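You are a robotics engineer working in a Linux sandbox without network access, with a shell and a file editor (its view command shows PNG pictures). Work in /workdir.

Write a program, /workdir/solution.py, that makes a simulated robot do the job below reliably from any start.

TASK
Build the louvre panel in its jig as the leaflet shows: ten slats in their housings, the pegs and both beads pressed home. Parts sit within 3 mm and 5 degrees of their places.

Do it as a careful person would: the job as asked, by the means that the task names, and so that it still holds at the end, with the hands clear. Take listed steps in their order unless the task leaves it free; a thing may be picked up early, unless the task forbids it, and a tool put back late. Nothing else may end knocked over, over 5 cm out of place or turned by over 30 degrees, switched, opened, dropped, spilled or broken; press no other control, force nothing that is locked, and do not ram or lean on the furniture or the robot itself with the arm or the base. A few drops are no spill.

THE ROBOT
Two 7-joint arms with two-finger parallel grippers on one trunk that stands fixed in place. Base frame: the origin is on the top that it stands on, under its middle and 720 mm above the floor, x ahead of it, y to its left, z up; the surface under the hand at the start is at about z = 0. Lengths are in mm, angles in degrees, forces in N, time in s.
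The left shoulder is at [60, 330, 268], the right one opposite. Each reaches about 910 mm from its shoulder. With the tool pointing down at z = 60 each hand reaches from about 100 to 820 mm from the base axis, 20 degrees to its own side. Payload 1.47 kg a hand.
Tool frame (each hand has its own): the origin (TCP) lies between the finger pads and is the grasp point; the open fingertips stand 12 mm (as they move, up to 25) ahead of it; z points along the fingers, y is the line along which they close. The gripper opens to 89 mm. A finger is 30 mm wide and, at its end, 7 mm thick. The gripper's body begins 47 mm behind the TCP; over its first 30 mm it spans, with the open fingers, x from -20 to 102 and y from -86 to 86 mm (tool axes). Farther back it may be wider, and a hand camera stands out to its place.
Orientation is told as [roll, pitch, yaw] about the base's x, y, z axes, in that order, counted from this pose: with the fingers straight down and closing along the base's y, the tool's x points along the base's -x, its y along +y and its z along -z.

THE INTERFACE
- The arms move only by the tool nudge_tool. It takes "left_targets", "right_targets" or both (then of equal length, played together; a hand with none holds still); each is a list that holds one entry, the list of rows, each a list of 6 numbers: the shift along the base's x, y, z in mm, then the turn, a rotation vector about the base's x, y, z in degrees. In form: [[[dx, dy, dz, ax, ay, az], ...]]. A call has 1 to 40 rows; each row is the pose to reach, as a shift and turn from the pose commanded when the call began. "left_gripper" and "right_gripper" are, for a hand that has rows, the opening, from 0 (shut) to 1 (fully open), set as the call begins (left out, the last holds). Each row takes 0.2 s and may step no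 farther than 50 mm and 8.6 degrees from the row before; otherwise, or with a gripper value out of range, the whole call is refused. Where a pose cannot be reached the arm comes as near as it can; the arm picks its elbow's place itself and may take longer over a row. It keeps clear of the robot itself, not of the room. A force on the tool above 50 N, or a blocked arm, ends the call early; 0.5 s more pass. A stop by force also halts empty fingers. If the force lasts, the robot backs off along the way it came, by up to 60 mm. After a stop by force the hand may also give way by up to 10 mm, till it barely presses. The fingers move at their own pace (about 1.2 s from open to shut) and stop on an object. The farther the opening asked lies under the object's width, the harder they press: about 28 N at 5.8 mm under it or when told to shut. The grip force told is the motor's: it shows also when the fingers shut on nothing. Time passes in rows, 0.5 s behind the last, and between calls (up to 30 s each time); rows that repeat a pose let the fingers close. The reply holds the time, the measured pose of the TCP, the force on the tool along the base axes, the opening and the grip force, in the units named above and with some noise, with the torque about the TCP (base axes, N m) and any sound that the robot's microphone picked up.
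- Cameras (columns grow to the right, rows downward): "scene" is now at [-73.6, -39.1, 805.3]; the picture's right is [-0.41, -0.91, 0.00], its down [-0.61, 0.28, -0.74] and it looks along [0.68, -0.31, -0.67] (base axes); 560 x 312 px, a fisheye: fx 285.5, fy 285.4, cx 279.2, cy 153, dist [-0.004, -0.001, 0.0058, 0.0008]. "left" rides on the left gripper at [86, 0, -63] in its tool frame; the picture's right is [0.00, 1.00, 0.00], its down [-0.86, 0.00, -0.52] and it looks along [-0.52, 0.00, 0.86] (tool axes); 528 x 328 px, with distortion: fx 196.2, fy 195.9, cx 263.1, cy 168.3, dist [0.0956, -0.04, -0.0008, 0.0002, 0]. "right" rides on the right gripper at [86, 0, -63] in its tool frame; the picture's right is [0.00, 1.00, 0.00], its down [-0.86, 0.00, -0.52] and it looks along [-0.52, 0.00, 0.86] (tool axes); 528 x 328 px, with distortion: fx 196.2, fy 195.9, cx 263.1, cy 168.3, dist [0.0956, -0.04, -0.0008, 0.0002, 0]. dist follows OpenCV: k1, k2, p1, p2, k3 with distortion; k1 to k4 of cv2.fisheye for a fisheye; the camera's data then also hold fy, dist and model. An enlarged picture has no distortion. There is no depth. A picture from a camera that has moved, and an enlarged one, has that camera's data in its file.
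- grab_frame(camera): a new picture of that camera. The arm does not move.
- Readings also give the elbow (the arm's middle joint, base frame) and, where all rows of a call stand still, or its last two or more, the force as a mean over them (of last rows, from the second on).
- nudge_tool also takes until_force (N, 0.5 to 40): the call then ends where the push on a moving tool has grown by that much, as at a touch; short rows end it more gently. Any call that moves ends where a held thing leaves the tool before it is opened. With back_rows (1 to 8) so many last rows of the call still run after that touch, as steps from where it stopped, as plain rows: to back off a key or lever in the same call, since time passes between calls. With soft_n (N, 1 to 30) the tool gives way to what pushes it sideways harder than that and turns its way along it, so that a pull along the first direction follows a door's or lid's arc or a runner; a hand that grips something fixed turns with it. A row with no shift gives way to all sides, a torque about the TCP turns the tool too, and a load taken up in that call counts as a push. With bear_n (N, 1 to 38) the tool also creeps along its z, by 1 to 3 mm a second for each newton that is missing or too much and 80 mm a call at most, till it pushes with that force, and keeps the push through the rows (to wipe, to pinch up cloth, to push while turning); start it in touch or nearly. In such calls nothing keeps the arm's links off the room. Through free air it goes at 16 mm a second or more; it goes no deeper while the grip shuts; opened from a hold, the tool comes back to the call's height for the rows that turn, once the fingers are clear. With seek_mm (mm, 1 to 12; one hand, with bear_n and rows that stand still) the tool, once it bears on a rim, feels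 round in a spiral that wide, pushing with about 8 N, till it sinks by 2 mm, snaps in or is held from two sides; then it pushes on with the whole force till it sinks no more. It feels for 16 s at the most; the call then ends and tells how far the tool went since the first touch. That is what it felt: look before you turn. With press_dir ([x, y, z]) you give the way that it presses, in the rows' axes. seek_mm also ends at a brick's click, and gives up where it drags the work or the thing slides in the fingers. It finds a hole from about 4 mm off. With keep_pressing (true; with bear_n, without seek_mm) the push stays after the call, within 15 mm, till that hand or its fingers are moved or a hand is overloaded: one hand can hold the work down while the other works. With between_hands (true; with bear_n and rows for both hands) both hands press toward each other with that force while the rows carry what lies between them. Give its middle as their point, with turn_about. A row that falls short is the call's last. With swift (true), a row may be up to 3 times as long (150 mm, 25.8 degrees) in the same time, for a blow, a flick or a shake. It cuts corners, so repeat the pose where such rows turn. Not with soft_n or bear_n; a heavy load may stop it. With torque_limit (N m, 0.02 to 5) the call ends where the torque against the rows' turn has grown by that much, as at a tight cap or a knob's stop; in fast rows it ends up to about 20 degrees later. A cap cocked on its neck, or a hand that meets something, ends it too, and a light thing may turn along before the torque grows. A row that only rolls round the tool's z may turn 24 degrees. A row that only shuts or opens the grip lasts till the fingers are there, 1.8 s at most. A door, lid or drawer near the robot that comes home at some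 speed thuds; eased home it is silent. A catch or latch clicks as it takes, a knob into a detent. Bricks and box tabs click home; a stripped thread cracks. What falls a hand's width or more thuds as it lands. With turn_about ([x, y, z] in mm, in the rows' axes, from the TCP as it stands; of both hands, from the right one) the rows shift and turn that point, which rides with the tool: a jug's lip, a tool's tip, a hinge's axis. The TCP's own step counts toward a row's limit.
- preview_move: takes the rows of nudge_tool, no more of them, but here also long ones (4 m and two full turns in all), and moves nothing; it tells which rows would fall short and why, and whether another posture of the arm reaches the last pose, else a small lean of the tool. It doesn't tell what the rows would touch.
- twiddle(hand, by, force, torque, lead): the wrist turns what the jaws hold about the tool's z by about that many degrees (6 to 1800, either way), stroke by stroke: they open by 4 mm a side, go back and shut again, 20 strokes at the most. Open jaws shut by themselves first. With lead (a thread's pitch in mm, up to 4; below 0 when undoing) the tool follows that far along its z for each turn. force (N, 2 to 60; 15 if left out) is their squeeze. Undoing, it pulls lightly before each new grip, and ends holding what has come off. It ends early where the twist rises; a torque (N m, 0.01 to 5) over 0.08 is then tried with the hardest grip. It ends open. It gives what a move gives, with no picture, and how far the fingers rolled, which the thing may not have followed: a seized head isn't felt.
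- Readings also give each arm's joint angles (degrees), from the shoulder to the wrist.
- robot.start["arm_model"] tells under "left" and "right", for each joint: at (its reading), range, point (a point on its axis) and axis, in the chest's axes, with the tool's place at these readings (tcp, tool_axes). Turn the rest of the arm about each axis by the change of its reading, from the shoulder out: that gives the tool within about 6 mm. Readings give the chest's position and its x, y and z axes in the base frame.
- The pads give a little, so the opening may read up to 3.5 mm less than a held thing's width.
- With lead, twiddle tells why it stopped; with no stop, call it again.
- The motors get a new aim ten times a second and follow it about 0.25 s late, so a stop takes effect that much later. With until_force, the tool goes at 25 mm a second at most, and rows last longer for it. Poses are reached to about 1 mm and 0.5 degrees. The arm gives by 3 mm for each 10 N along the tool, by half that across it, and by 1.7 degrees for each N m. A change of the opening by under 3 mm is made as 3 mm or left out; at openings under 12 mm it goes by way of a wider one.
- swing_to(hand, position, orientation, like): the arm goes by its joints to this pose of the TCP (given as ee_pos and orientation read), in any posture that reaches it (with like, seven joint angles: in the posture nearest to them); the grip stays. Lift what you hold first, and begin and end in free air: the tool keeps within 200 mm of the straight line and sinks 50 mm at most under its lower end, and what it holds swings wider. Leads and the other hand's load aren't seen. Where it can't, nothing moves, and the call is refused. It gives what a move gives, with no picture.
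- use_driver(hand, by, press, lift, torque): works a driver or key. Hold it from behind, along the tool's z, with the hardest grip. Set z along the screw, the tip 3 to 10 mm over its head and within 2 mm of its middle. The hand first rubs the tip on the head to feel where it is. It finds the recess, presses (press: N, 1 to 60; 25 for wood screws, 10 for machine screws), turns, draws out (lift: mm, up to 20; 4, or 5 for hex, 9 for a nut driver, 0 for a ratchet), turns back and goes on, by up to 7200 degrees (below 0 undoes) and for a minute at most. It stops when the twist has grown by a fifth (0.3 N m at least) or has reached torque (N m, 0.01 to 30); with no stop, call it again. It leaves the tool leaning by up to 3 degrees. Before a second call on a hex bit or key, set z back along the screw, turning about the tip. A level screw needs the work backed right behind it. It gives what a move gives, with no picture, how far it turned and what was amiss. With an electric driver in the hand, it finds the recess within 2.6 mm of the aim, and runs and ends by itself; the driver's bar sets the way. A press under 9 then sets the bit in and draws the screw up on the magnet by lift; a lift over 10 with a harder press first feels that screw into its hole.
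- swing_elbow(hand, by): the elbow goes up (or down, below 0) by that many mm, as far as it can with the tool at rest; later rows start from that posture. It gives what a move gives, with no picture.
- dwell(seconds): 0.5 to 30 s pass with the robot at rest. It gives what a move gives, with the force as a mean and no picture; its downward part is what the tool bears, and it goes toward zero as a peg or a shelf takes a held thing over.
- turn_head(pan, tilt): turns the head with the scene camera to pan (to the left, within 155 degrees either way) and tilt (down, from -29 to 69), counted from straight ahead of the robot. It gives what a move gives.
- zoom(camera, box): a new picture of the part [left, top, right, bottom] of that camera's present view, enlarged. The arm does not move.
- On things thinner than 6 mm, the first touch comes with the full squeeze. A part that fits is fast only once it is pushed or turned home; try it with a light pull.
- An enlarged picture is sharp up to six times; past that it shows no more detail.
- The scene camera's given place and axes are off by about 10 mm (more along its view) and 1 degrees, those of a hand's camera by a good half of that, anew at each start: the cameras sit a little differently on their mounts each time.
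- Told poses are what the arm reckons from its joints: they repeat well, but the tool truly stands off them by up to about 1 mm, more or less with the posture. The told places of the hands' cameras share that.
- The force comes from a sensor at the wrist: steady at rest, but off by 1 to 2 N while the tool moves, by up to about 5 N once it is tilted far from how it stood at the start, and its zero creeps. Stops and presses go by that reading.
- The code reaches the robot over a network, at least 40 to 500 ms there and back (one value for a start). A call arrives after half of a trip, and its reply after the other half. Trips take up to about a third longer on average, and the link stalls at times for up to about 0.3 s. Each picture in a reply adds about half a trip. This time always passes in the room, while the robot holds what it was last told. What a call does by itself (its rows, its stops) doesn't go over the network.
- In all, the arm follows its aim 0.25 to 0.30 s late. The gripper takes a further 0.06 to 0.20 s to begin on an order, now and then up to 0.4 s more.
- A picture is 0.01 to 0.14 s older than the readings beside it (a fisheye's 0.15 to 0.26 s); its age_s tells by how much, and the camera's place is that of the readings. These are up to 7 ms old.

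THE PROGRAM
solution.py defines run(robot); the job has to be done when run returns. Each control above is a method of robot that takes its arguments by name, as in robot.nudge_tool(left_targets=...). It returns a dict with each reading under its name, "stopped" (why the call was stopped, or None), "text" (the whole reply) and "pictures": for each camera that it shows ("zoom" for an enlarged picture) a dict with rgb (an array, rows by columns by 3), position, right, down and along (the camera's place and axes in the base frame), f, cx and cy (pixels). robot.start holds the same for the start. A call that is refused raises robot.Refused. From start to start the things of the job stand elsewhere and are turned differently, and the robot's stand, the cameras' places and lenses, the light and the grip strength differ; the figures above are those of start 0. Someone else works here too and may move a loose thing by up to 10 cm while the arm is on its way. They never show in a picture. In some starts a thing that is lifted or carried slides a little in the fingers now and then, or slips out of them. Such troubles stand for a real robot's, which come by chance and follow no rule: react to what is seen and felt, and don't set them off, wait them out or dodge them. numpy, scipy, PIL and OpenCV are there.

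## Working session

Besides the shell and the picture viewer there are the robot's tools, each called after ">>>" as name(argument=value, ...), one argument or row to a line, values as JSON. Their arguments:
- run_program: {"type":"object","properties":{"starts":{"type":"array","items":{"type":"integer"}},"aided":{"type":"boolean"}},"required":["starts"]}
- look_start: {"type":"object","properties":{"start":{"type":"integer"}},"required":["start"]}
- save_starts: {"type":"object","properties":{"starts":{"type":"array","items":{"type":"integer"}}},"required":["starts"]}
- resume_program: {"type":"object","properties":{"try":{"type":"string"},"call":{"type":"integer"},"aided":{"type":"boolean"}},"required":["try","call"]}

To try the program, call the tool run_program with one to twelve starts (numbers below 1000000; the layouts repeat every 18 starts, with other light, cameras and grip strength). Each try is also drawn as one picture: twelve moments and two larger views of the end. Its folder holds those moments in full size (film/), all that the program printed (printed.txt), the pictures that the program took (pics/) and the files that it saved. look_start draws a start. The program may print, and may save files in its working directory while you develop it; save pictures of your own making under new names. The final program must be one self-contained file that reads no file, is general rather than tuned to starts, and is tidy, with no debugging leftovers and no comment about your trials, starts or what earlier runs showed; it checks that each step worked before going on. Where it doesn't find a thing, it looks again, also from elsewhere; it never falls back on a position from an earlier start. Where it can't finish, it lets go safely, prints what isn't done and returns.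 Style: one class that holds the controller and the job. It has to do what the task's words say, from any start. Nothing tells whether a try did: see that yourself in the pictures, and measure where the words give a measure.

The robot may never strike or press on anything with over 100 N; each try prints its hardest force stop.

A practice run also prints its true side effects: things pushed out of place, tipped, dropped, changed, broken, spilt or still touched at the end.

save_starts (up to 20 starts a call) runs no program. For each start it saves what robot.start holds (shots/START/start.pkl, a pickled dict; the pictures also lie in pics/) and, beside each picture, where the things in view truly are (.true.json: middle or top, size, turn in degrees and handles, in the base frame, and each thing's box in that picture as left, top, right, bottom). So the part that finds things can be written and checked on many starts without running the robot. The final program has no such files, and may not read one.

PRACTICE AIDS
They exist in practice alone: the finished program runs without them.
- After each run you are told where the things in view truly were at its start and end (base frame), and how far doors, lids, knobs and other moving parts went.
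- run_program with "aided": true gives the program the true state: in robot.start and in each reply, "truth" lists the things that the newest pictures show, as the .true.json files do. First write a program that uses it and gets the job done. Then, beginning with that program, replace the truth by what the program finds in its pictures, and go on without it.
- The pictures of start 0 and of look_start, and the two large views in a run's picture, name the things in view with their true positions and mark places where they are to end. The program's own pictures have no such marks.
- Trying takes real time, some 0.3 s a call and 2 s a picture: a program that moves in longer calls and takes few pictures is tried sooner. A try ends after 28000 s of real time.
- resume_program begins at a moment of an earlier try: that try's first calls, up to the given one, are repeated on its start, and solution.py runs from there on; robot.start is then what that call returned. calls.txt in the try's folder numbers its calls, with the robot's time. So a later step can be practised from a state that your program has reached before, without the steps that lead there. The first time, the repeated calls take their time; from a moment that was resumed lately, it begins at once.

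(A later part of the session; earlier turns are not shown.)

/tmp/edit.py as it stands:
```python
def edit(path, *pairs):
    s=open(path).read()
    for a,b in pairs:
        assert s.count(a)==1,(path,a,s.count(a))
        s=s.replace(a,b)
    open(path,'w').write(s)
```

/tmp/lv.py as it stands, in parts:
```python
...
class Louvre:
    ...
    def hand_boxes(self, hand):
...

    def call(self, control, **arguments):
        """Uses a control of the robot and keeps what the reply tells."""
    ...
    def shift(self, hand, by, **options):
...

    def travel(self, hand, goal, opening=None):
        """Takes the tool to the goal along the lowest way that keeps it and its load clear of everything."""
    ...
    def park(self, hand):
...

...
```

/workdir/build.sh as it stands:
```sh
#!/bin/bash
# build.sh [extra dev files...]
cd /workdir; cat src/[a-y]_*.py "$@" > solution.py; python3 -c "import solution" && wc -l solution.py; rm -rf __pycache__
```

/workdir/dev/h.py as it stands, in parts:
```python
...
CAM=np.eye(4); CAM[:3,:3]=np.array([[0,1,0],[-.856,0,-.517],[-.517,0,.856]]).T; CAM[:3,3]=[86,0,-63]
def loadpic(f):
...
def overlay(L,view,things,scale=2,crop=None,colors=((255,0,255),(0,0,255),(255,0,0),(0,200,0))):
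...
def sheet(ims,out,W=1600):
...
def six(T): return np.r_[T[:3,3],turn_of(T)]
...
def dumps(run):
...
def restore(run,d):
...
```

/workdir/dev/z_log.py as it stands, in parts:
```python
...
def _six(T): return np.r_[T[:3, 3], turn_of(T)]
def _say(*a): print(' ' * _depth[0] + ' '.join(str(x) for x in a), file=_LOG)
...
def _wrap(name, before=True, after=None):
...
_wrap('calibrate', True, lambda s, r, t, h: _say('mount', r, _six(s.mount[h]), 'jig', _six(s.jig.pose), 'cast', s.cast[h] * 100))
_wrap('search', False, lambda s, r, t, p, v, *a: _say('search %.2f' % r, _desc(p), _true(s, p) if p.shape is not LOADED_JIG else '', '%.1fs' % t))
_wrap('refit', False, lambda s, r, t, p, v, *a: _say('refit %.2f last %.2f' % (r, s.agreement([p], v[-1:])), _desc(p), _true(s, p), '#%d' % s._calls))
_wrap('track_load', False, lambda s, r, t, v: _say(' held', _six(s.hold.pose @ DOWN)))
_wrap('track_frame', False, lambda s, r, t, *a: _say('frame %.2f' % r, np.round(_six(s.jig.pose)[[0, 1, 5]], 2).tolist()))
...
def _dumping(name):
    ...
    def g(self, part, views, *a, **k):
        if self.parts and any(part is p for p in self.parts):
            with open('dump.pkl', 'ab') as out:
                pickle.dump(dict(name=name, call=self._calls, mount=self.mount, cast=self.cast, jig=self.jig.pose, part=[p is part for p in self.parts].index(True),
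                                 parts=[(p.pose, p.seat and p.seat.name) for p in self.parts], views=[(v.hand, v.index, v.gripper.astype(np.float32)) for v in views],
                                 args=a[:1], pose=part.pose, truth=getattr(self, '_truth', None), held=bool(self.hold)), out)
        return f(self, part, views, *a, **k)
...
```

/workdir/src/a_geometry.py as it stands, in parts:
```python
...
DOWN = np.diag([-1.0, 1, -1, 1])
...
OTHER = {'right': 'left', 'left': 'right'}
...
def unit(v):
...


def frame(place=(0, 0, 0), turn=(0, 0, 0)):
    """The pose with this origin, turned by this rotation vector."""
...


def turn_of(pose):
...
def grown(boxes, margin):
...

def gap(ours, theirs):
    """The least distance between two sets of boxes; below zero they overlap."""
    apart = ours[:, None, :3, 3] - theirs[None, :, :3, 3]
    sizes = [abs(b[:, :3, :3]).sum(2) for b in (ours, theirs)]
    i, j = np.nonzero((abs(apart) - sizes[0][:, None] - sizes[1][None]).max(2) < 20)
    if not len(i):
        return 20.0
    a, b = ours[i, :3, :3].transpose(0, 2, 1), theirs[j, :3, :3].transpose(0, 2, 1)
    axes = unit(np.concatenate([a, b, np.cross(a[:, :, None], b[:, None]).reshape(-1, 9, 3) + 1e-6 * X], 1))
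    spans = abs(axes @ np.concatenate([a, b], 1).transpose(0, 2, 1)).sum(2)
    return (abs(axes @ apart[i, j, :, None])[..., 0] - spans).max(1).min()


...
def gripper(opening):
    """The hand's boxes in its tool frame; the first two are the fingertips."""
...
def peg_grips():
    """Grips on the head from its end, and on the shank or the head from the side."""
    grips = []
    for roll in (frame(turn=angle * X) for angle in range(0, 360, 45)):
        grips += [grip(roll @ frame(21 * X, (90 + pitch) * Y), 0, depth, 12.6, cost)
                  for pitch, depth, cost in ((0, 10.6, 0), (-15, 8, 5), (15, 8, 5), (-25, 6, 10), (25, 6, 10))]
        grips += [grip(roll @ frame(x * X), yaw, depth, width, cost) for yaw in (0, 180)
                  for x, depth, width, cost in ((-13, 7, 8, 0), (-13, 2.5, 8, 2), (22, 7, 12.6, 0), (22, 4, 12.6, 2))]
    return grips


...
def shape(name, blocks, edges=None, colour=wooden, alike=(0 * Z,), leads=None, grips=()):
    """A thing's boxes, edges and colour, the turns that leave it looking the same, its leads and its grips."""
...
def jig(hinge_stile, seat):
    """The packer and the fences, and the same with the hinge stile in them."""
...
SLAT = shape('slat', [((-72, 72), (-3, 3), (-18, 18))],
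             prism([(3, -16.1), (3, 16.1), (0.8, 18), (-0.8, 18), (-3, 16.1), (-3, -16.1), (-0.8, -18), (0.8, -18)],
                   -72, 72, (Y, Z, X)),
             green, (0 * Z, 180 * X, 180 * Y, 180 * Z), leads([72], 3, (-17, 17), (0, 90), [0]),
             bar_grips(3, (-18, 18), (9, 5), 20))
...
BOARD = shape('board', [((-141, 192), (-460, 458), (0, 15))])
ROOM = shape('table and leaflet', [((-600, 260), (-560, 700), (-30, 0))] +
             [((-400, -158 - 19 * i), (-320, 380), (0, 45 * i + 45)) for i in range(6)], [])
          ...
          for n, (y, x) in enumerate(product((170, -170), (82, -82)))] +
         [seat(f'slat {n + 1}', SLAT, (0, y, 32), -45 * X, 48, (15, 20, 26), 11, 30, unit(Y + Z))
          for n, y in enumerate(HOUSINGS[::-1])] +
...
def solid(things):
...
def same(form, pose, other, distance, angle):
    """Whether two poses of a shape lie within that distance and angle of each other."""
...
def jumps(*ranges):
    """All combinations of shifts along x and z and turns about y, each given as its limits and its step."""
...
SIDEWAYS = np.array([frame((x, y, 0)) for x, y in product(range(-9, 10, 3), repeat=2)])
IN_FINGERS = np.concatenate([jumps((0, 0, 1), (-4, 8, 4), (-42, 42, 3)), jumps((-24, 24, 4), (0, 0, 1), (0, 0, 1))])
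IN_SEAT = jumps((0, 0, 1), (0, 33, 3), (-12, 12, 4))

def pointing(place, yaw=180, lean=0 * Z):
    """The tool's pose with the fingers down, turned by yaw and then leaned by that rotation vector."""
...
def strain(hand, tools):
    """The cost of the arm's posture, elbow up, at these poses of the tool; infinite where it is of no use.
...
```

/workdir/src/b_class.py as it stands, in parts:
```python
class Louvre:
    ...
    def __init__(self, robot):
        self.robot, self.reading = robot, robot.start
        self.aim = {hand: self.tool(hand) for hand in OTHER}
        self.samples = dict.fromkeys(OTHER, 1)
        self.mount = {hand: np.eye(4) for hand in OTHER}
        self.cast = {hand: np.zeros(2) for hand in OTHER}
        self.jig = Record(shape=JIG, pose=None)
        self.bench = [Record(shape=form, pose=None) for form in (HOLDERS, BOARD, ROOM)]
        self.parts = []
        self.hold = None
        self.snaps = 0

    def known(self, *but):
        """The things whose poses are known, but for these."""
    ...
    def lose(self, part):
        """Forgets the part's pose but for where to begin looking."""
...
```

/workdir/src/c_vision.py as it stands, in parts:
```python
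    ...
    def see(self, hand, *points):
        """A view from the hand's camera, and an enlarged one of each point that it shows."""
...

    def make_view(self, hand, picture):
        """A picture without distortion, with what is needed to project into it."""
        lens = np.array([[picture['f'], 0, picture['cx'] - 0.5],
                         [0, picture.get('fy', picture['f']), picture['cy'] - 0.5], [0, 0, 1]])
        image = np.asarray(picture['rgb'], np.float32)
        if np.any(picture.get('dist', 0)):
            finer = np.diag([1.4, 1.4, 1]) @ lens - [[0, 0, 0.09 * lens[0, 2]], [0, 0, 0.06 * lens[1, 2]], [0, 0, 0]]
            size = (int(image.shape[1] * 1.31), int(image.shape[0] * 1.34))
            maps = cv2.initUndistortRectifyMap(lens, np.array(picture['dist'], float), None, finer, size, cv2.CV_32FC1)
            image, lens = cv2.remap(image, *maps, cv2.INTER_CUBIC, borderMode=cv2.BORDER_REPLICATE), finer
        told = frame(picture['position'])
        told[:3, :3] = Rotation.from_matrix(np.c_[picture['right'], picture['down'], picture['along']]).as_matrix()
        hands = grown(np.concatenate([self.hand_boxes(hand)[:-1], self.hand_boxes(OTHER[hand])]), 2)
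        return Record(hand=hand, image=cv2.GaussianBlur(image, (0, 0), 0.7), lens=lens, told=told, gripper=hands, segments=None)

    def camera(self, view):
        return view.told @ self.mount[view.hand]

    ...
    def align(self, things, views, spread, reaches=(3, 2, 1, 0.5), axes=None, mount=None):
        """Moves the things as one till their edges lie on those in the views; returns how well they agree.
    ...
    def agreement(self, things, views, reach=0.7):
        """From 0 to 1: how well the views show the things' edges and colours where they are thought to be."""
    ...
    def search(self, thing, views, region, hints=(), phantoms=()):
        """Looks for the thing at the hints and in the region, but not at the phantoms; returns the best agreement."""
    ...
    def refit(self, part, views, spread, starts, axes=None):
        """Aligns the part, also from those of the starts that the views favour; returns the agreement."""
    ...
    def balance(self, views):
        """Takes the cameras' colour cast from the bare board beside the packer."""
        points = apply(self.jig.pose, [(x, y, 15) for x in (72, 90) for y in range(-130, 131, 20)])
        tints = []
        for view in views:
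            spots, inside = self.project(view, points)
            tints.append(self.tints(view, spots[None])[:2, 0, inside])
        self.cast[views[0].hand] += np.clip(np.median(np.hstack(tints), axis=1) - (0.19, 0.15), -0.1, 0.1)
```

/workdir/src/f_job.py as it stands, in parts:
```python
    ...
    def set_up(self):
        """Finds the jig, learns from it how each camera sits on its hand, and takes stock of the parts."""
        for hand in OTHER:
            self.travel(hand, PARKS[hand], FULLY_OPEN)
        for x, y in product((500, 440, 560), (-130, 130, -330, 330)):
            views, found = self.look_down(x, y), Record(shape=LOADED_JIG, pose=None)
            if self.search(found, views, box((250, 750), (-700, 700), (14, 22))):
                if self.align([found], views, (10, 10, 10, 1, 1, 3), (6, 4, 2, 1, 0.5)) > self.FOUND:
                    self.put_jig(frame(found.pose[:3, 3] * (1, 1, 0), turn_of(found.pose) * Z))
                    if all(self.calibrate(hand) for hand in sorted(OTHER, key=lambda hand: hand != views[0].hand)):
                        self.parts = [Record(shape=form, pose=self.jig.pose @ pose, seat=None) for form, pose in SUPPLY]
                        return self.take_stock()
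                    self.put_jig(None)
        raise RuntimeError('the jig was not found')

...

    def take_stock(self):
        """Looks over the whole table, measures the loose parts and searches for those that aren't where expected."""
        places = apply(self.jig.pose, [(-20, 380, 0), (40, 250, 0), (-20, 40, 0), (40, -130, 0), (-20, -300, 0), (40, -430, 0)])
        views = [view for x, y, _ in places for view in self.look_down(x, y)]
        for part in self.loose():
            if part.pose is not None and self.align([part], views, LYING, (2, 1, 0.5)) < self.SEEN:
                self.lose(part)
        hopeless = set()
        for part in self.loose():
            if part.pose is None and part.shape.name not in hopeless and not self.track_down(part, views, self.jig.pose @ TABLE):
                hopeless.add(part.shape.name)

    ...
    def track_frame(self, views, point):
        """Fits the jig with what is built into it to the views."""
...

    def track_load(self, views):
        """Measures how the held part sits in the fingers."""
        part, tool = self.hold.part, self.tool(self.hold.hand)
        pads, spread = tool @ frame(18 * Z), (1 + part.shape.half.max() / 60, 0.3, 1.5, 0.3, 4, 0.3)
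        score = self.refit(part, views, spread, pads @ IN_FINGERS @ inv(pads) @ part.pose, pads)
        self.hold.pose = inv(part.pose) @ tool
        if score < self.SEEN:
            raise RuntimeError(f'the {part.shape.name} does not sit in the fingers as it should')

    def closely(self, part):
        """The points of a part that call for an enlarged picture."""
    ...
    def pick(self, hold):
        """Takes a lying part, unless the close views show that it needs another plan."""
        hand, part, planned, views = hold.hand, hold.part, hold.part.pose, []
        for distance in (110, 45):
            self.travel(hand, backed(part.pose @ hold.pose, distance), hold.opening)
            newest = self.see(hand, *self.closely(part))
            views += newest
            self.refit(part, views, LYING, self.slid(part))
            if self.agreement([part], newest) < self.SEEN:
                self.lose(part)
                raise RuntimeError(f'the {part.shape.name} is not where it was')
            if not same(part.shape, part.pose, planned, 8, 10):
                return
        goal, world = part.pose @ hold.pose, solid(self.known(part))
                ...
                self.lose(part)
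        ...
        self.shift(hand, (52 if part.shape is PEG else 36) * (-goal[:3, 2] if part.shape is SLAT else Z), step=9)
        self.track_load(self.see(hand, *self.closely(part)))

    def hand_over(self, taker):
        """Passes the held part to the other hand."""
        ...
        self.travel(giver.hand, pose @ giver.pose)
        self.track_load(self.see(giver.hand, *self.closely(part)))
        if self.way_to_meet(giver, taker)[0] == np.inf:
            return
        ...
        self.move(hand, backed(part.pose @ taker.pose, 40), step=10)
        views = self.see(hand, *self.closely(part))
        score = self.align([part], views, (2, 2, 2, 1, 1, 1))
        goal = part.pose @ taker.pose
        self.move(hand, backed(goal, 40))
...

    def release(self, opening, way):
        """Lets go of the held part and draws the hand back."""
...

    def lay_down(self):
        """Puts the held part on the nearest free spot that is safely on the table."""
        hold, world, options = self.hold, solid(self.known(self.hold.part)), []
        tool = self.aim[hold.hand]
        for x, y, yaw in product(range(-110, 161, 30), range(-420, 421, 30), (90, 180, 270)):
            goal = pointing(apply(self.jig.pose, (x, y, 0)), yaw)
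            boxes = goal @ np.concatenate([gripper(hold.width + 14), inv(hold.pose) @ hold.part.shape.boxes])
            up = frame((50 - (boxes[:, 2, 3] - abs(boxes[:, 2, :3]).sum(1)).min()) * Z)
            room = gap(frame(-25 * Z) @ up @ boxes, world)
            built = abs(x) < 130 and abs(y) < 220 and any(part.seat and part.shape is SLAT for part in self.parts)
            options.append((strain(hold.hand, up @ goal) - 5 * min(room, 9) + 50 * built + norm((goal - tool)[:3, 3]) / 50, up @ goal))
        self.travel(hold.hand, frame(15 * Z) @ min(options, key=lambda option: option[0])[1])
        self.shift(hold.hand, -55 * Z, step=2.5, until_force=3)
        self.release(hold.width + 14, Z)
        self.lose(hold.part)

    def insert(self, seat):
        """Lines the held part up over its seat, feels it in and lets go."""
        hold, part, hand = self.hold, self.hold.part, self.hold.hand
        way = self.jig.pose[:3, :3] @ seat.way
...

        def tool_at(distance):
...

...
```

View /workdir/pics/m.png

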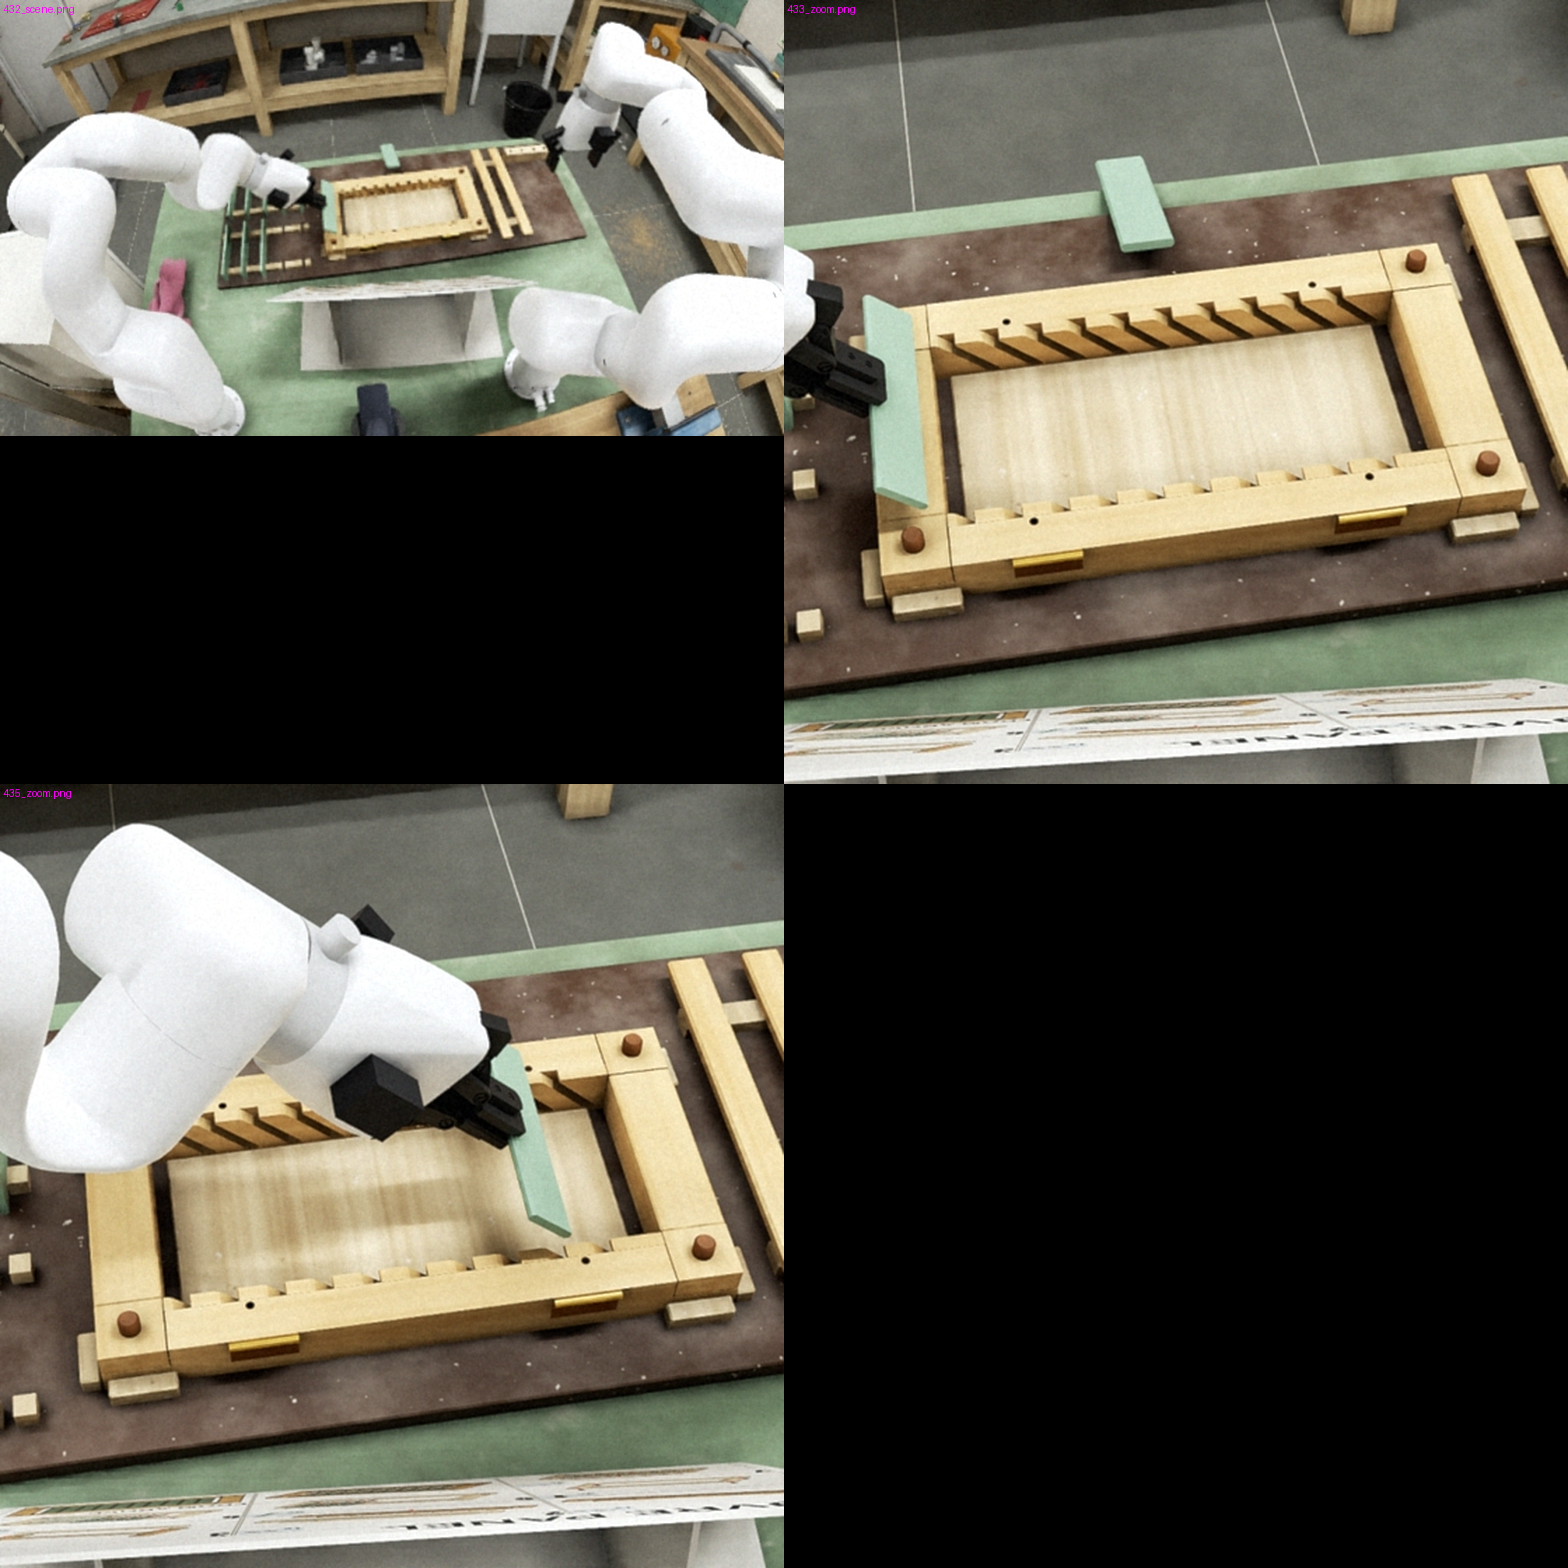

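```bash
cd /workdir; python3 - <<'E'
import sys; sys.path.insert(0,'dev')
from edit import edit
edit('src/a_geometry.py',
 ("((0, 10.6, 0), (-15","((0, 10, 0), (-15"),
 ("48, (15, 20, 26), 11, 30, unit(Y + Z))","48, (15, 20, 26, 30), 11, 36, unit(Y + Z))"),
 ("IN_SEAT = jumps((0, 0, 1), (0, 33, 3), (-12, 12, 4))","IN_SEAT = jumps((0, 0, 1), (0, 36, 3), (-12, 12, 4))"))
edit('src/b_class.py',
 ('''        self.mount = {hand: np.eye(4) for hand in OTHER}
        self.cast = {hand: np.zeros(2) for hand in OTHER}
''','''        self.mount = {camera: np.eye(4) for camera in (*OTHER, 'scene')}
        self.cast = {camera: np.zeros(2) for camera in self.mount}
        self.overview = robot.start['pictures']['scene']
'''))
edit('src/c_vision.py',
 ('''    def make_view(self, hand, picture):
''','''    def see_from_head(self, point):
        """An enlarged view of the point from the head's camera."""
        wide = self.overview
        way = unit(point - wide['position']) @ np.c_[wide['right'], wide['down'], wide['along']]
        middle = unit(way[:2]) * np.arccos(way[2].clip(-1, 1)) * wide['f'] + (wide['cx'], wide['cy'])
        size = np.array(wide['rgb'].shape[1::-1])
        corner = np.clip(middle - 64, 0, size - 128)
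        enlarged = self.call('zoom', camera='scene', box=np.r_[corner, corner + 128].tolist())
        return [self.make_view('scene', enlarged['pictures']['zoom'])]

    def make_view(self, camera, picture):
'''),
 ('''        hands = grown(np.concatenate([self.hand_boxes(hand)[:-1], self.hand_boxes(OTHER[hand])]), 2)
        return Record(hand=hand, image=cv2.GaussianBlur(image, (0, 0), 0.7), lens=lens, told=told, gripper=hands, segments=None)
''','''        hands = grown(np.concatenate([self.hand_boxes(hand)[:-1 if hand == camera else None] for hand in OTHER]), 2)
        return Record(camera=camera, image=cv2.GaussianBlur(image, (0, 0), 0.7), lens=lens, told=told, gripper=hands,
                      segments=None)
'''))
for f in ('src/c_vision.py','src/f_job.py'):
    s=open(f).read().replace('view.hand','view.camera').replace('views[0].hand','views[0].camera'); open(f,'w').write(s)
s=open('dev/z_log.py').read().replace('(v.hand, v.index','(v.camera, v.index'); open('dev/z_log.py','w').write(s)
edit('src/f_job.py',
 ('''                        return self.take_stock()
''','''                        self.take_stock()
                        return self.calibrate_head()
'''),
 ('''    def take_stock(self):''','''    def calibrate_head(self):
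        """Turns the head to the jig and fits its camera's mount to what it shows."""
        for hand in OTHER:
            self.park(hand)
        x, y, z = self.jig.pose[:3, 3] - self.overview['position']
        self.call('turn_head', pan=np.degrees(np.arctan2(y, x)), tilt=np.degrees(np.arctan2(-z, np.hypot(x, y))))
        self.overview = self.call('grab_frame', camera='scene')['pictures']['scene']
        views, group, results = self.see_from_head(self.jig.pose[:3, 3]), [self.jig, *self.parts], []
        for x, y in product(range(-42, 43, 6), repeat=2):
            self.mount['scene'] = frame((x, y, 0))
            results.append((self.agreement(group[:3], views, 3), self.mount['scene']))
        self.mount['scene'] = max(results, key=lambda result: result[0])[1]
        self.align(group[:3], views, (0,) * 6, (4, 3, 2, 1, 0.7), mount='scene')
        self.balance(views)

    def take_stock(self):'''),
 ('''    def track_load(self, views):
        """Measures how the held part sits in the fingers."""
        part, tool = self.hold.part, self.tool(self.hold.hand)
        pads, spread = tool @ frame(18 * Z), (1 + part.shape.half.max() / 60, 0.3, 1.5, 0.3, 4, 0.3)
        score = self.refit(part, views, spread, pads @ IN_FINGERS @ inv(pads) @ part.pose, pads)
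        self.hold.pose = inv(part.pose) @ tool
        if score < self.SEEN:
            raise RuntimeError(f'the {part.shape.name} does not sit in the fingers as it should')
''','''    def track_load(self):
        """Measures how the held part sits in the fingers; returns the views of that hand.

        A hand sees its slat edge on, so whether that has swung or sunk is judged from the head.
        """
        part, hand = self.hold.part, self.hold.hand
        views, above = self.see(hand, *self.closely(part)), self.see_from_head(part.pose[:3, 3]) if part.shape is SLAT else []
        pads, before = self.tool(hand) @ frame(18 * Z), part.pose
        spread = 1 + part.shape.half.max() / 60, 0.3, 1.5, 0.3, 4, 0.3
        score = self.refit(part, views + above, spread, pads @ IN_FINGERS @ inv(pads) @ before, pads)
        if above:
            if self.agreement([part], above) < self.SEEN or same(SLAT, part.pose, before, 3, 2.5):
                part.pose = before
            score = self.align([part], views, (1.5, 0.3, 0, 0.3, 0, 0.3), (1.5, 0.7), pads)
        self.hold.pose = inv(part.pose) @ self.tool(hand)
        if score < self.SEEN:
            raise RuntimeError(f'the {part.shape.name} does not sit in the fingers as it should')
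        return views
'''),
 ('''step=9)
        self.track_load(self.see(hand, *self.closely(part)))
''','''step=9)
        if part.shape is not SLAT:
            self.track_load()
'''),
 ("        self.track_load(self.see(giver.hand, *self.closely(part)))\n","        self.track_load()\n"),
 ('''        views = self.see(hand, *self.closely(part))
        score = self.align([part], views, (2, 2, 2, 1, 1, 1))
''','''        views, tool = self.see(hand, *self.closely(part)), self.tool(hand)
        score = self.refit(part, views, (2, 2, 2, 1, 1, 1), tool @ SIDEWAYS @ inv(tool) @ part.pose)
'''),
 ("        self.track_load(self.see(hand, *self.closely(part)))\n\n    def release","        self.track_load()\n\n    def release"),
 ('''            views = self.see(hand, *self.closely(part))
            self.track_load(views)
            if self.track_frame(views, tool_at(0)[:3, 3]) < self.SEEN:''','''            if self.track_frame(self.track_load(), tool_at(0)[:3, 3]) < self.SEEN:'''),
)
s=open('src/f_job.py').read()
a=s.index("    def lay_down(self):"); b=s.index("    def insert(self")
s=s[:a]+'''    def lay_down(self):
        """Puts the held part on the nearest free spot of the board."""
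        hold, form, world = self.hold, self.hold.part.shape, solid(self.known(self.hold.part))
        boxes = np.concatenate([form.boxes, hold.pose @ gripper(hold.width + 14)])
        shut = any(part.seat and part.shape is SLAT for part in self.parts)
        options = []
        for x, y, yaw in product(range(-120, 181, 20), range(-420, 421, 30), (90, 180, 270)):
            pose = self.jig.pose @ frame((x, y, 0)) @ pointing(0 * Z, yaw) @ frame(turn=-turn_of(hold.pose))
            pose = frame((18 - extent(pose @ boxes)[0, 2]) * Z) @ pose
            over = abs(extent(inv(self.jig.pose @ BOARD.boxes[0]) @ pose @ form.boxes)[:, :2]).max() > 1
            cost = 80 * over + 50 * (shut and abs(x) < 130 and abs(y) < 220) + norm((pose - hold.part.pose)[:3, 3]) / 50
            room = gap(pose @ boxes, np.delete(world, np.nonzero(world[:, 2, 3] < 10), 0))
            options.append((cost + strain(hold.hand, pose @ hold.pose) - 5 * min(room, 12), pose @ hold.pose))
        self.travel(hold.hand, frame(45 * Z) @ min(options, key=lambda option: option[0])[1])
        self.shift(hold.hand, -55 * Z, step=2.5, until_force=3)
        self.release(hold.width + 14, Z)
        self.lose(hold.part)

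'''+s[b:]
open('src/f_job.py','w').write(s)
edit('src/a_geometry.py',('''def gap(ours, theirs):''','''def extent(boxes):
    """The lowest and the highest coordinates that the boxes reach."""
    sizes = abs(boxes[:, :3, :3]).sum(2)
    return np.array([(boxes[:, :3, 3] - sizes).min(0), (boxes[:, :3, 3] + sizes).max(0)])


def gap(ours, theirs):'''))
edit('dev/z_log.py',("lambda s, r, t, v: _say(' held'","lambda s, r, t: _say(' held'"),
 ("_wrap('search', False","_wrap('calibrate_head', False, lambda s, r, t: _say('head', _six(s.mount['scene']), s.cast['scene'] * 100, '%.1fs' % t))\n_wrap('search', False"))
E
cat > dev/q7.py <<'E'
from h import *
run='runs/024_start1'; D=dumps(run); ims=[]
d=[d for d in D if d['call']==382][-1]; L,p,vs=restore(run,d); L.mount['scene']=np.eye(4); L.cast['scene']=np.zeros(2)
v=L.make_view('scene',loadpic('runs/025_start1/pics/433_zoom.png')); v.gripper=vs[0].gripper; views=[v]
group=[L.jig,*L.parts]; results=[]; t0=time.time()
for x, y in product(range(-42, 43, 6), repeat=2):
    L.mount['scene'] = frame((x, y, 0)); results.append((L.agreement(group[:3], views, 3), L.mount['scene']))
results.sort(key=lambda r:-r[0]); print([(round(r[0],2),r[1][:2,3]) for r in results[:8]],time.time()-t0)
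L.mount['scene']=results[0][1]; print(L.align(group[:3], views, (0,) * 6, (4, 3, 2, 1, 0.7), mount='scene'),six(L.mount['scene'])); L.balance(views); print(L.cast)
T=vs[0].told@inv(CAM); pads=T@frame(18*Z); base=d['pose']
for pitch,dz in ((0,0),(12,0),(-12,0),(0,4),(0,-4)):
    p.pose=pads@frame(dz*Z,pitch*Y)@inv(pads)@base
    s=L.refit(p,vs+views,(2.2,.3,1.5,.3,4,.3),pads@IN_FINGERS@inv(pads)@p.pose,pads); print('%.2f %.2f'%(s,L.agreement([p],views)),six(inv(p.pose)@T@DOWN))
sheet([overlay(L,v,[p]+group[:3],1.6)[150:750]],'pics/v1.png',900)
for c in sorted({d['call'] for d in D if d['name']=='search' and 297<d['call']<345}):
    d=[d for d in D if d['call']==c and d['name']=='search'][0]; L,p,vs=restore(run,d); s=L.search(p,vs,d['args'][0]); print(c,'%.2f'%s,p.pose is not None and six(p.pose))
    p.pose=frame((701,-127,15),13*Y)@frame(turn=90*X); print('  true %.2f'%L.align([p],vs,[5]*6),six(p.pose),gap(solid([p]),solid(L.known(p))))
E
python3 dev/q7.py
```

```text
[(np.float64(0.64), array([-6.,  0.])), (np.float64(0.52), array([0., 0.])), (np.float64(0.48), array([-12.,   0.])), (np.float64(0.44), array([-18.,   0.])), (np.float64(0.42), array([24., -6.])), (np.float64(0.42), array([36., -6.])), (np.float64(0.42), array([-24.,   0.])), (np.float64(0.41), array([6., 0.]))] 2.5194990634918213
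0.763370253044281 [ -5.96 -11.81 -14.07  -0.67   0.06   0.31]
{'right': array([-0.01, -0.03]), 'left': array([-0.03, -0.02]), 'scene': array([0.1, 0.1])}
0.45 0.25 [ -0.27   0.32  37.84  -0.62  -0.25 179.76]
0.41 0.20 [  3.05   0.25  38.49   8.4   -0.01 179.6 ]
0.46 0.26 [  0.8    0.16  35.39   3.53  -0.08 179.78]
0.43 0.25 [ -0.77   0.2   38.16  -0.44  -0.16 179.95]
0.45 0.26 [ -0.15   0.36  37.66  -0.57  -0.28 179.74]
306 0.36 [711.3  -32.99   9.93  74.92 -70.23 -71.15]
  true 0.56 [ 700.77 -128.61   15.99   88.63   16.09  -16.58] -7.999688058796977
310 0.36 [711.3  -32.99   9.93  74.92 -70.23 -71.15]
  true 0.56 [ 700.77 -128.61   15.99   88.63   16.09  -16.58] -7.999688058796977
315 0.36 [711.3  -32.99   9.93  74.92 -70.23 -71.15]
  true 0.56 [ 700.77 -128.61   15.99   88.63   16.09  -16.58] -7.999688058796977
330 0.28 [ 707.98 -219.88   14.     54.71  -60.17  -75.57]
  true 0.39 [ 701.18 -130.     12.5    88.75   15.95  -15.05] -10.104020959560984
337 0.36 [708.74 -24.24  16.54  80.7  -82.14 -59.76]
  true 0.39 [ 700.03 -128.69   14.73   86.42   16.66  -14.88] -9.605833021563427
341 0.36 [708.74 -24.24  16.54  80.7  -82.14 -59.76]
  true 0.39 [ 700.03 -128.69   14.73   86.42   16.66  -14.88] -9.605833021563427
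```

View /workdir/pics/v1.png

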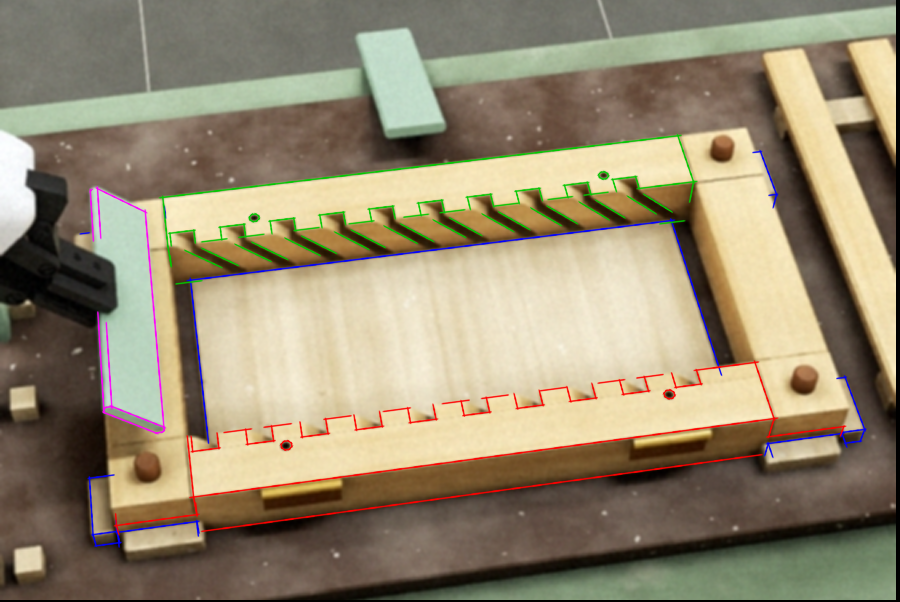

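```bash
cd /workdir; sed -i 's/((-600, 260), (-560, 700), (-30, 0))/((-600, 235), (-560, 700), (-30, 0))/' src/a_geometry.py; sed -i 's/ L.balance(views); print(L.cast)//' dev/q7.py; python3 dev/q7.py | tail -17 | cut -c1-110; ./build.sh dev/z_log.py
```

```text
0.71 0.66 [ -0.27   0.32  37.84  -0.62  -0.25 179.76]
0.71 0.67 [ -0.19   0.32  37.81  -0.6   -0.26 179.76]
0.71 0.67 [ -0.19   0.32  37.81  -0.6   -0.26 179.76]
0.70 0.68 [ -0.77   0.2   38.16  -0.44  -0.16 179.95]
0.70 0.66 [ -0.15   0.36  37.66  -0.57  -0.28 179.74]
306 0.58 [ 700.82 -128.58   16.04  -21.62 -116.53 -115.4 ]
  true 0.57 [ 700.77 -128.58   15.97   88.41   16.11  -16.51] 0.8129378060330055
310 0.58 [ 700.82 -128.58   16.04  -21.62 -116.53 -115.4 ]
  true 0.57 [ 700.77 -128.58   15.97   88.41   16.11  -16.51] 0.8129378060330055
315 0.58 [ 700.82 -128.58   16.04  -21.62 -116.53 -115.4 ]
  true 0.57 [ 700.77 -128.58   15.97   88.41   16.11  -16.51] 0.8129378060330055
330 0.39 [ 701.21 -129.61   13.02   90.28   15.67  -15.16]
  true 0.40 [ 701.2  -129.83   12.81   89.81   15.72  -15.15] -1.3092249605395239
337 0.38 [ 699.99 -128.74   14.06   82.62   16.74  -14.13]
  true 0.39 [ 700.03 -128.52   14.89   86.72   16.84  -14.87] -0.7884611603943767
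341 0.38 [ 699.99 -128.74   14.06   82.62   16.74  -14.13]
  true 0.39 [ 700.03 -128.52   14.89   86.72   16.84  -14.87] -0.7884611603943767
1382 solution.py
```

>>> run_program(
  starts=[1,0,10,16],
  aided=true,
)

```text
start 1: the program ran to its end; ended at 1676 s after 909 calls; force stops 0; side effects: none; picture: runs/026_start1/film.png
truly, at the start (base frame, mm): closing stile middle [660.0, -127.0, 32.0], turned 90.0 degrees; louvre rail middle [442.0, -576.0, 32.0], turned 109.0 degrees; louvre rail middle [467.0, -480.0, 32.0], turned 90.0 degrees; louvre slat middle [607.0, 118.0, 33.0], turned 90.0 degrees; louvre slat middle [607.0, 165.0, 33.0], turned 90.0 degrees; louvre slat middle [607.0, 212.0, 33.0], turned 90.0 degrees; louvre slat middle [607.0, 259.0, 33.0], turned 90.0 degrees; louvre slat middle [607.0, 306.0, 33.0], turned 90.0 degrees; louvre slat middle [437.0, 118.0, 33.0], turned 90.0 degrees; louvre slat middle [437.0, 165.0, 33.0], turned 90.0 degrees; louvre slat middle [437.0, 212.0, 33.0], turned 90.0 degrees; louvre slat middle [437.0, 259.0, 33.0], turned 90.0 degrees; louvre slat middle [437.0, 306.0, 33.0], turned 90.0 degrees; cover bead middle [522.0, -417.0, 26.0], turned -180.0 degrees; oak peg middle [637.0, -567.0, 39.0], turned 90.0 degrees; oak peg middle [637.0, -531.0, 39.0], turned 90.0 degrees
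truly, at the end (base frame, mm): closing stile middle [579.0, -127.0, 32.0], turned 90.0 degrees; louvre rail middle [497.0, -297.0, 32.0], turned 90.0 degrees; louvre rail middle [497.0, 43.0, 32.0], turned 90.0 degrees; louvre slat middle [498.0, -30.0, 32.0], turned 90.0 degrees; louvre slat middle [498.0, -86.0, 32.0], turned 90.0 degrees; louvre slat middle [498.0, -142.0, 32.0], turned 90.0 degrees; louvre slat middle [498.0, -198.0, 32.0], turned 90.0 degrees; louvre slat middle [498.0, -254.0, 32.0], turned 90.0 degrees; louvre slat middle [497.0, -2.0, 32.0], turned 90.0 degrees; louvre slat middle [498.0, -58.0, 32.0], turned 90.0 degrees; louvre slat middle [498.0, -114.0, 32.0], turned 90.0 degrees; louvre slat middle [498.0, -170.0, 32.0], turned 90.0 degrees; louvre slat middle [498.0, -226.0, 32.0], turned 90.0 degrees; cover bead middle [421.0, -129.0, 58.0], turned -90.0 degrees; oak peg middle [415.0, -296.0, 39.0], turned 130.0 degrees; oak peg middle [579.0, -297.0, 39.0], turned 124.0 degrees
bead 2: it does not go in
bead 2: it does not go in
bead 2: the right hand could not take the bead over
bead 2: the fingers missed the bead
Not done: bead 2

start 0: the program ran to its end; ended at 1032 s after 536 calls; force stops 0; side effects: shutter hinged was pushed out of place; picture: runs/026_start0/film.png
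truly, at the start (base frame, mm): closing stile middle [720.0, -91.0, 18.0], turned 87.0 degrees; louvre rail middle [467.0, -552.0, 32.0], turned 90.0 degrees; louvre rail middle [455.0, -498.0, 32.0], turned -91.0 degrees; louvre slat middle [607.0, 118.0, 33.0], turned 90.0 degrees; louvre slat middle [607.0, 165.0, 33.0], turned 90.0 degrees; louvre slat middle [607.0, 212.0, 33.0], turned 90.0 degrees; louvre slat middle [607.0, 259.0, 33.0], turned 90.0 degrees; louvre slat middle [607.0, 306.0, 33.0], turned 90.0 degrees; louvre slat middle [437.0, 118.0, 33.0], turned 90.0 degrees; louvre slat middle [437.0, 165.0, 33.0], turned 90.0 degrees; louvre slat middle [437.0, 212.0, 33.0], turned 90.0 degrees; louvre slat middle [437.0, 259.0, 33.0], turned 90.0 degrees; louvre slat middle [437.0, 306.0, 33.0], turned 90.0 degrees; cover bead middle [522.0, -417.0, 26.0], turned -180.0 degrees; oak peg middle [637.0, -567.0, 39.0], turned 90.0 degrees; oak peg middle [637.0, -531.0, 39.0], turned 90.0 degrees
truly, at the end (base frame, mm): closing stile middle [629.0, -86.0, 46.0], turned -84.0 degrees; louvre rail middle [564.0, -265.0, 42.0], turned 97.0 degrees; louvre rail middle [531.0, 74.0, 42.0], turned -83.0 degrees; louvre slat middle [607.0, 118.0, 33.0], turned 90.0 degrees; louvre slat middle [608.0, 165.0, 33.0], turned 90.0 degrees; louvre slat middle [607.0, 213.0, 33.0], turned 90.0 degrees; louvre slat middle [607.0, 259.0, 33.0], turned 90.0 degrees; louvre slat middle [607.0, 306.0, 33.0], turned 90.0 degrees; louvre slat middle [509.0, 143.0, 42.0], turned 105.0 degrees; louvre slat middle [434.0, 212.0, 33.0], turned 90.0 degrees; louvre slat middle [437.0, 259.0, 33.0], turned 90.0 degrees; louvre slat middle [437.0, 306.0, 33.0], turned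 90.0 degrees; cover bead middle [522.0, -417.0, 26.0], turned -180.0 degrees; oak peg middle [482.0, -274.0, 44.0], turned 108.0 degrees; oak peg middle [645.0, -255.0, 54.0], turned 116.0 degrees; cover bead middle [522.0, -363.0, 26.0], turned -180.0 degrees
rail 1: the fingers met something above the rail
rail 1: the fingers met something above the rail
rail 1: the fingers met something above the rail
rail 1: it does not go in
slat 1: the frame is not where it was
slat 1: the frame is not where it was
slat 1: the frame is not where it was
slat 1: the fingers met something above the slat
slat 1: the frame is not where it was
slat 1: the frame is not where it was
slat 1: the frame is not where it was
slat 1: the frame is not where it was
slat 1: the frame is not where it was
Not done: slat 1, slat 2, slat 3, slat 4, slat 5, slat 6, slat 7, slat 8, slat 9, slat 10, bead 1, bead 2

start 10: the program ran to its end; ended at 1663 s after 814 calls; force stops 0; side effects: none; picture: runs/026_start10/film.png
truly, at the start (base frame, mm): closing stile middle [610.0, 123.0, 32.0], turned 90.0 degrees; louvre rail middle [458.0, -361.0, 24.0], turned 86.0 degrees; louvre rail middle [417.0, -230.0, 32.0], turned 90.0 degrees; louvre slat middle [557.0, 368.0, 33.0], turned 90.0 degrees; louvre slat middle [557.0, 415.0, 33.0], turned 90.0 degrees; louvre slat middle [557.0, 462.0, 33.0], turned 90.0 degrees; louvre slat middle [557.0, 509.0, 33.0], turned 90.0 degrees; louvre slat middle [557.0, 556.0, 33.0], turned 90.0 degrees; louvre slat middle [387.0, 368.0, 33.0], turned 90.0 degrees; louvre slat middle [387.0, 415.0, 33.0], turned 90.0 degrees; louvre slat middle [387.0, 462.0, 33.0], turned 90.0 degrees; louvre slat middle [387.0, 509.0, 33.0],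 turned 90.0 degrees; louvre slat middle [387.0, 556.0, 33.0], turned 90.0 degrees; cover bead middle [472.0, -167.0, 26.0], turned 180.0 degrees; oak peg middle [587.0, -317.0, 39.0], turned 90.0 degrees; oak peg middle [587.0, -281.0, 39.0], turned 90.0 degrees
truly, at the end (base frame, mm): closing stile middle [529.0, 124.0, 32.0], turned 90.0 degrees; louvre rail middle [447.0, -47.0, 32.0], turned 90.0 degrees; louvre rail middle [447.0, 293.0, 32.0], turned 90.0 degrees; louvre slat middle [447.0, 219.0, 32.0], turned 90.0 degrees; louvre slat middle [447.0, 191.0, 32.0], turned 90.0 degrees; louvre slat middle [447.0, 108.0, 32.0], turned 90.0 degrees; louvre slat middle [447.0, 51.0, 32.0], turned 90.0 degrees; louvre slat middle [447.0, -5.0, 32.0], turned 90.0 degrees; louvre slat middle [447.0, 247.0, 32.0], turned 90.0 degrees; louvre slat middle [447.0, 163.0, 32.0], turned 90.0 degrees; louvre slat middle [447.0, 135.0, 32.0], turned 90.0 degrees; louvre slat middle [447.0, 80.0, 32.0], turned 90.0 degrees; louvre slat middle [447.0, 23.0, 32.0], turned 90.0 degrees; cover bead middle [370.0, 123.0, 50.0], turned -90.0 degrees; oak peg middle [365.0, -47.0, 39.0], turned 137.0 degrees; oak peg middle [529.0, -46.0, 39.0], turned 130.0 degrees
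rail 1: it does not go in
rail 1: it does not go in
rail 1: it does not go in
bead 2: the left hand could not take the bead over
bead 2: the left hand could not take the bead over
bead 2: the left hand could not take the bead over
bead 2: the bead is not where it was
The panel is built.

start 16: the program ran to its end; ended at 1671 s after 703 calls; force stops 0; side effects: none; picture: runs/026_start16/film.png
truly, at the start (base frame, mm): closing stile middle [660.0, -127.0, 32.0], turned 90.0 degrees; louvre rail middle [420.0, -633.0, 20.0], turned 104.0 degrees; louvre rail middle [467.0, -480.0, 32.0], turned 90.0 degrees; louvre slat middle [607.0, 118.0, 33.0], turned 90.0 degrees; louvre slat middle [607.0, 165.0, 33.0], turned 90.0 degrees; louvre slat middle [607.0, 212.0, 33.0], turned 90.0 degrees; louvre slat middle [607.0, 259.0, 33.0], turned 90.0 degrees; louvre slat middle [607.0, 306.0, 33.0], turned 90.0 degrees; louvre slat middle [437.0, 118.0, 33.0], turned 90.0 degrees; louvre slat middle [437.0, 165.0, 33.0], turned 90.0 degrees; louvre slat middle [437.0, 212.0, 33.0], turned 90.0 degrees; louvre slat middle [437.0, 259.0, 33.0], turned 90.0 degrees; louvre slat middle [437.0, 306.0, 33.0], turned 90.0 degrees; cover bead middle [522.0, -417.0, 26.0], turned -180.0 degrees; oak peg middle [637.0, -567.0, 39.0], turned 90.0 degrees; oak peg middle [637.0, -531.0, 39.0], turned 90.0 degrees
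truly, at the end (base frame, mm): closing stile middle [578.0, -127.0, 32.0], turned 90.0 degrees; louvre rail middle [497.0, -297.0, 32.0], turned -90.0 degrees; louvre rail middle [496.0, 43.0, 32.0], turned 90.0 degrees; louvre slat middle [497.0, -30.0, 32.0], turned 90.0 degrees; louvre slat middle [497.0, -86.0, 32.0], turned 90.0 degrees; louvre slat middle [497.0, -142.0, 32.0], turned 90.0 degrees; louvre slat middle [497.0, -198.0, 32.0], turned 90.0 degrees; louvre slat middle [496.0, -254.0, 32.0], turned 90.0 degrees; louvre slat middle [496.0, -2.0, 32.0], turned 90.0 degrees; louvre slat middle [497.0, -58.0, 32.0], turned 90.0 degrees; louvre slat middle [496.0, -114.0, 32.0], turned 90.0 degrees; louvre slat middle [497.0, -170.0, 32.0], turned 90.0 degrees; louvre slat middle [497.0, -226.0, 32.0], turned 90.0 degrees; cover bead middle [652.0, -158.0, 23.0], turned -91.0 degrees; oak peg middle [415.0, -296.0, 39.0], turned 127.0 degrees; oak peg middle [579.0, -297.0, 39.0], turned 103.0 degrees
bead 2: the fingers missed the bead
bead 2: the fingers missed the bead
bead 2: the fingers missed the bead
bead 2: the fingers missed the bead
bead 2: the fingers missed the bead
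bead 2: the left hand could not take the bead over
bead 2: no bead can be taken
bead 2: no bead can be taken
bead 2: no bead can be taken
Not done: bead 2
```

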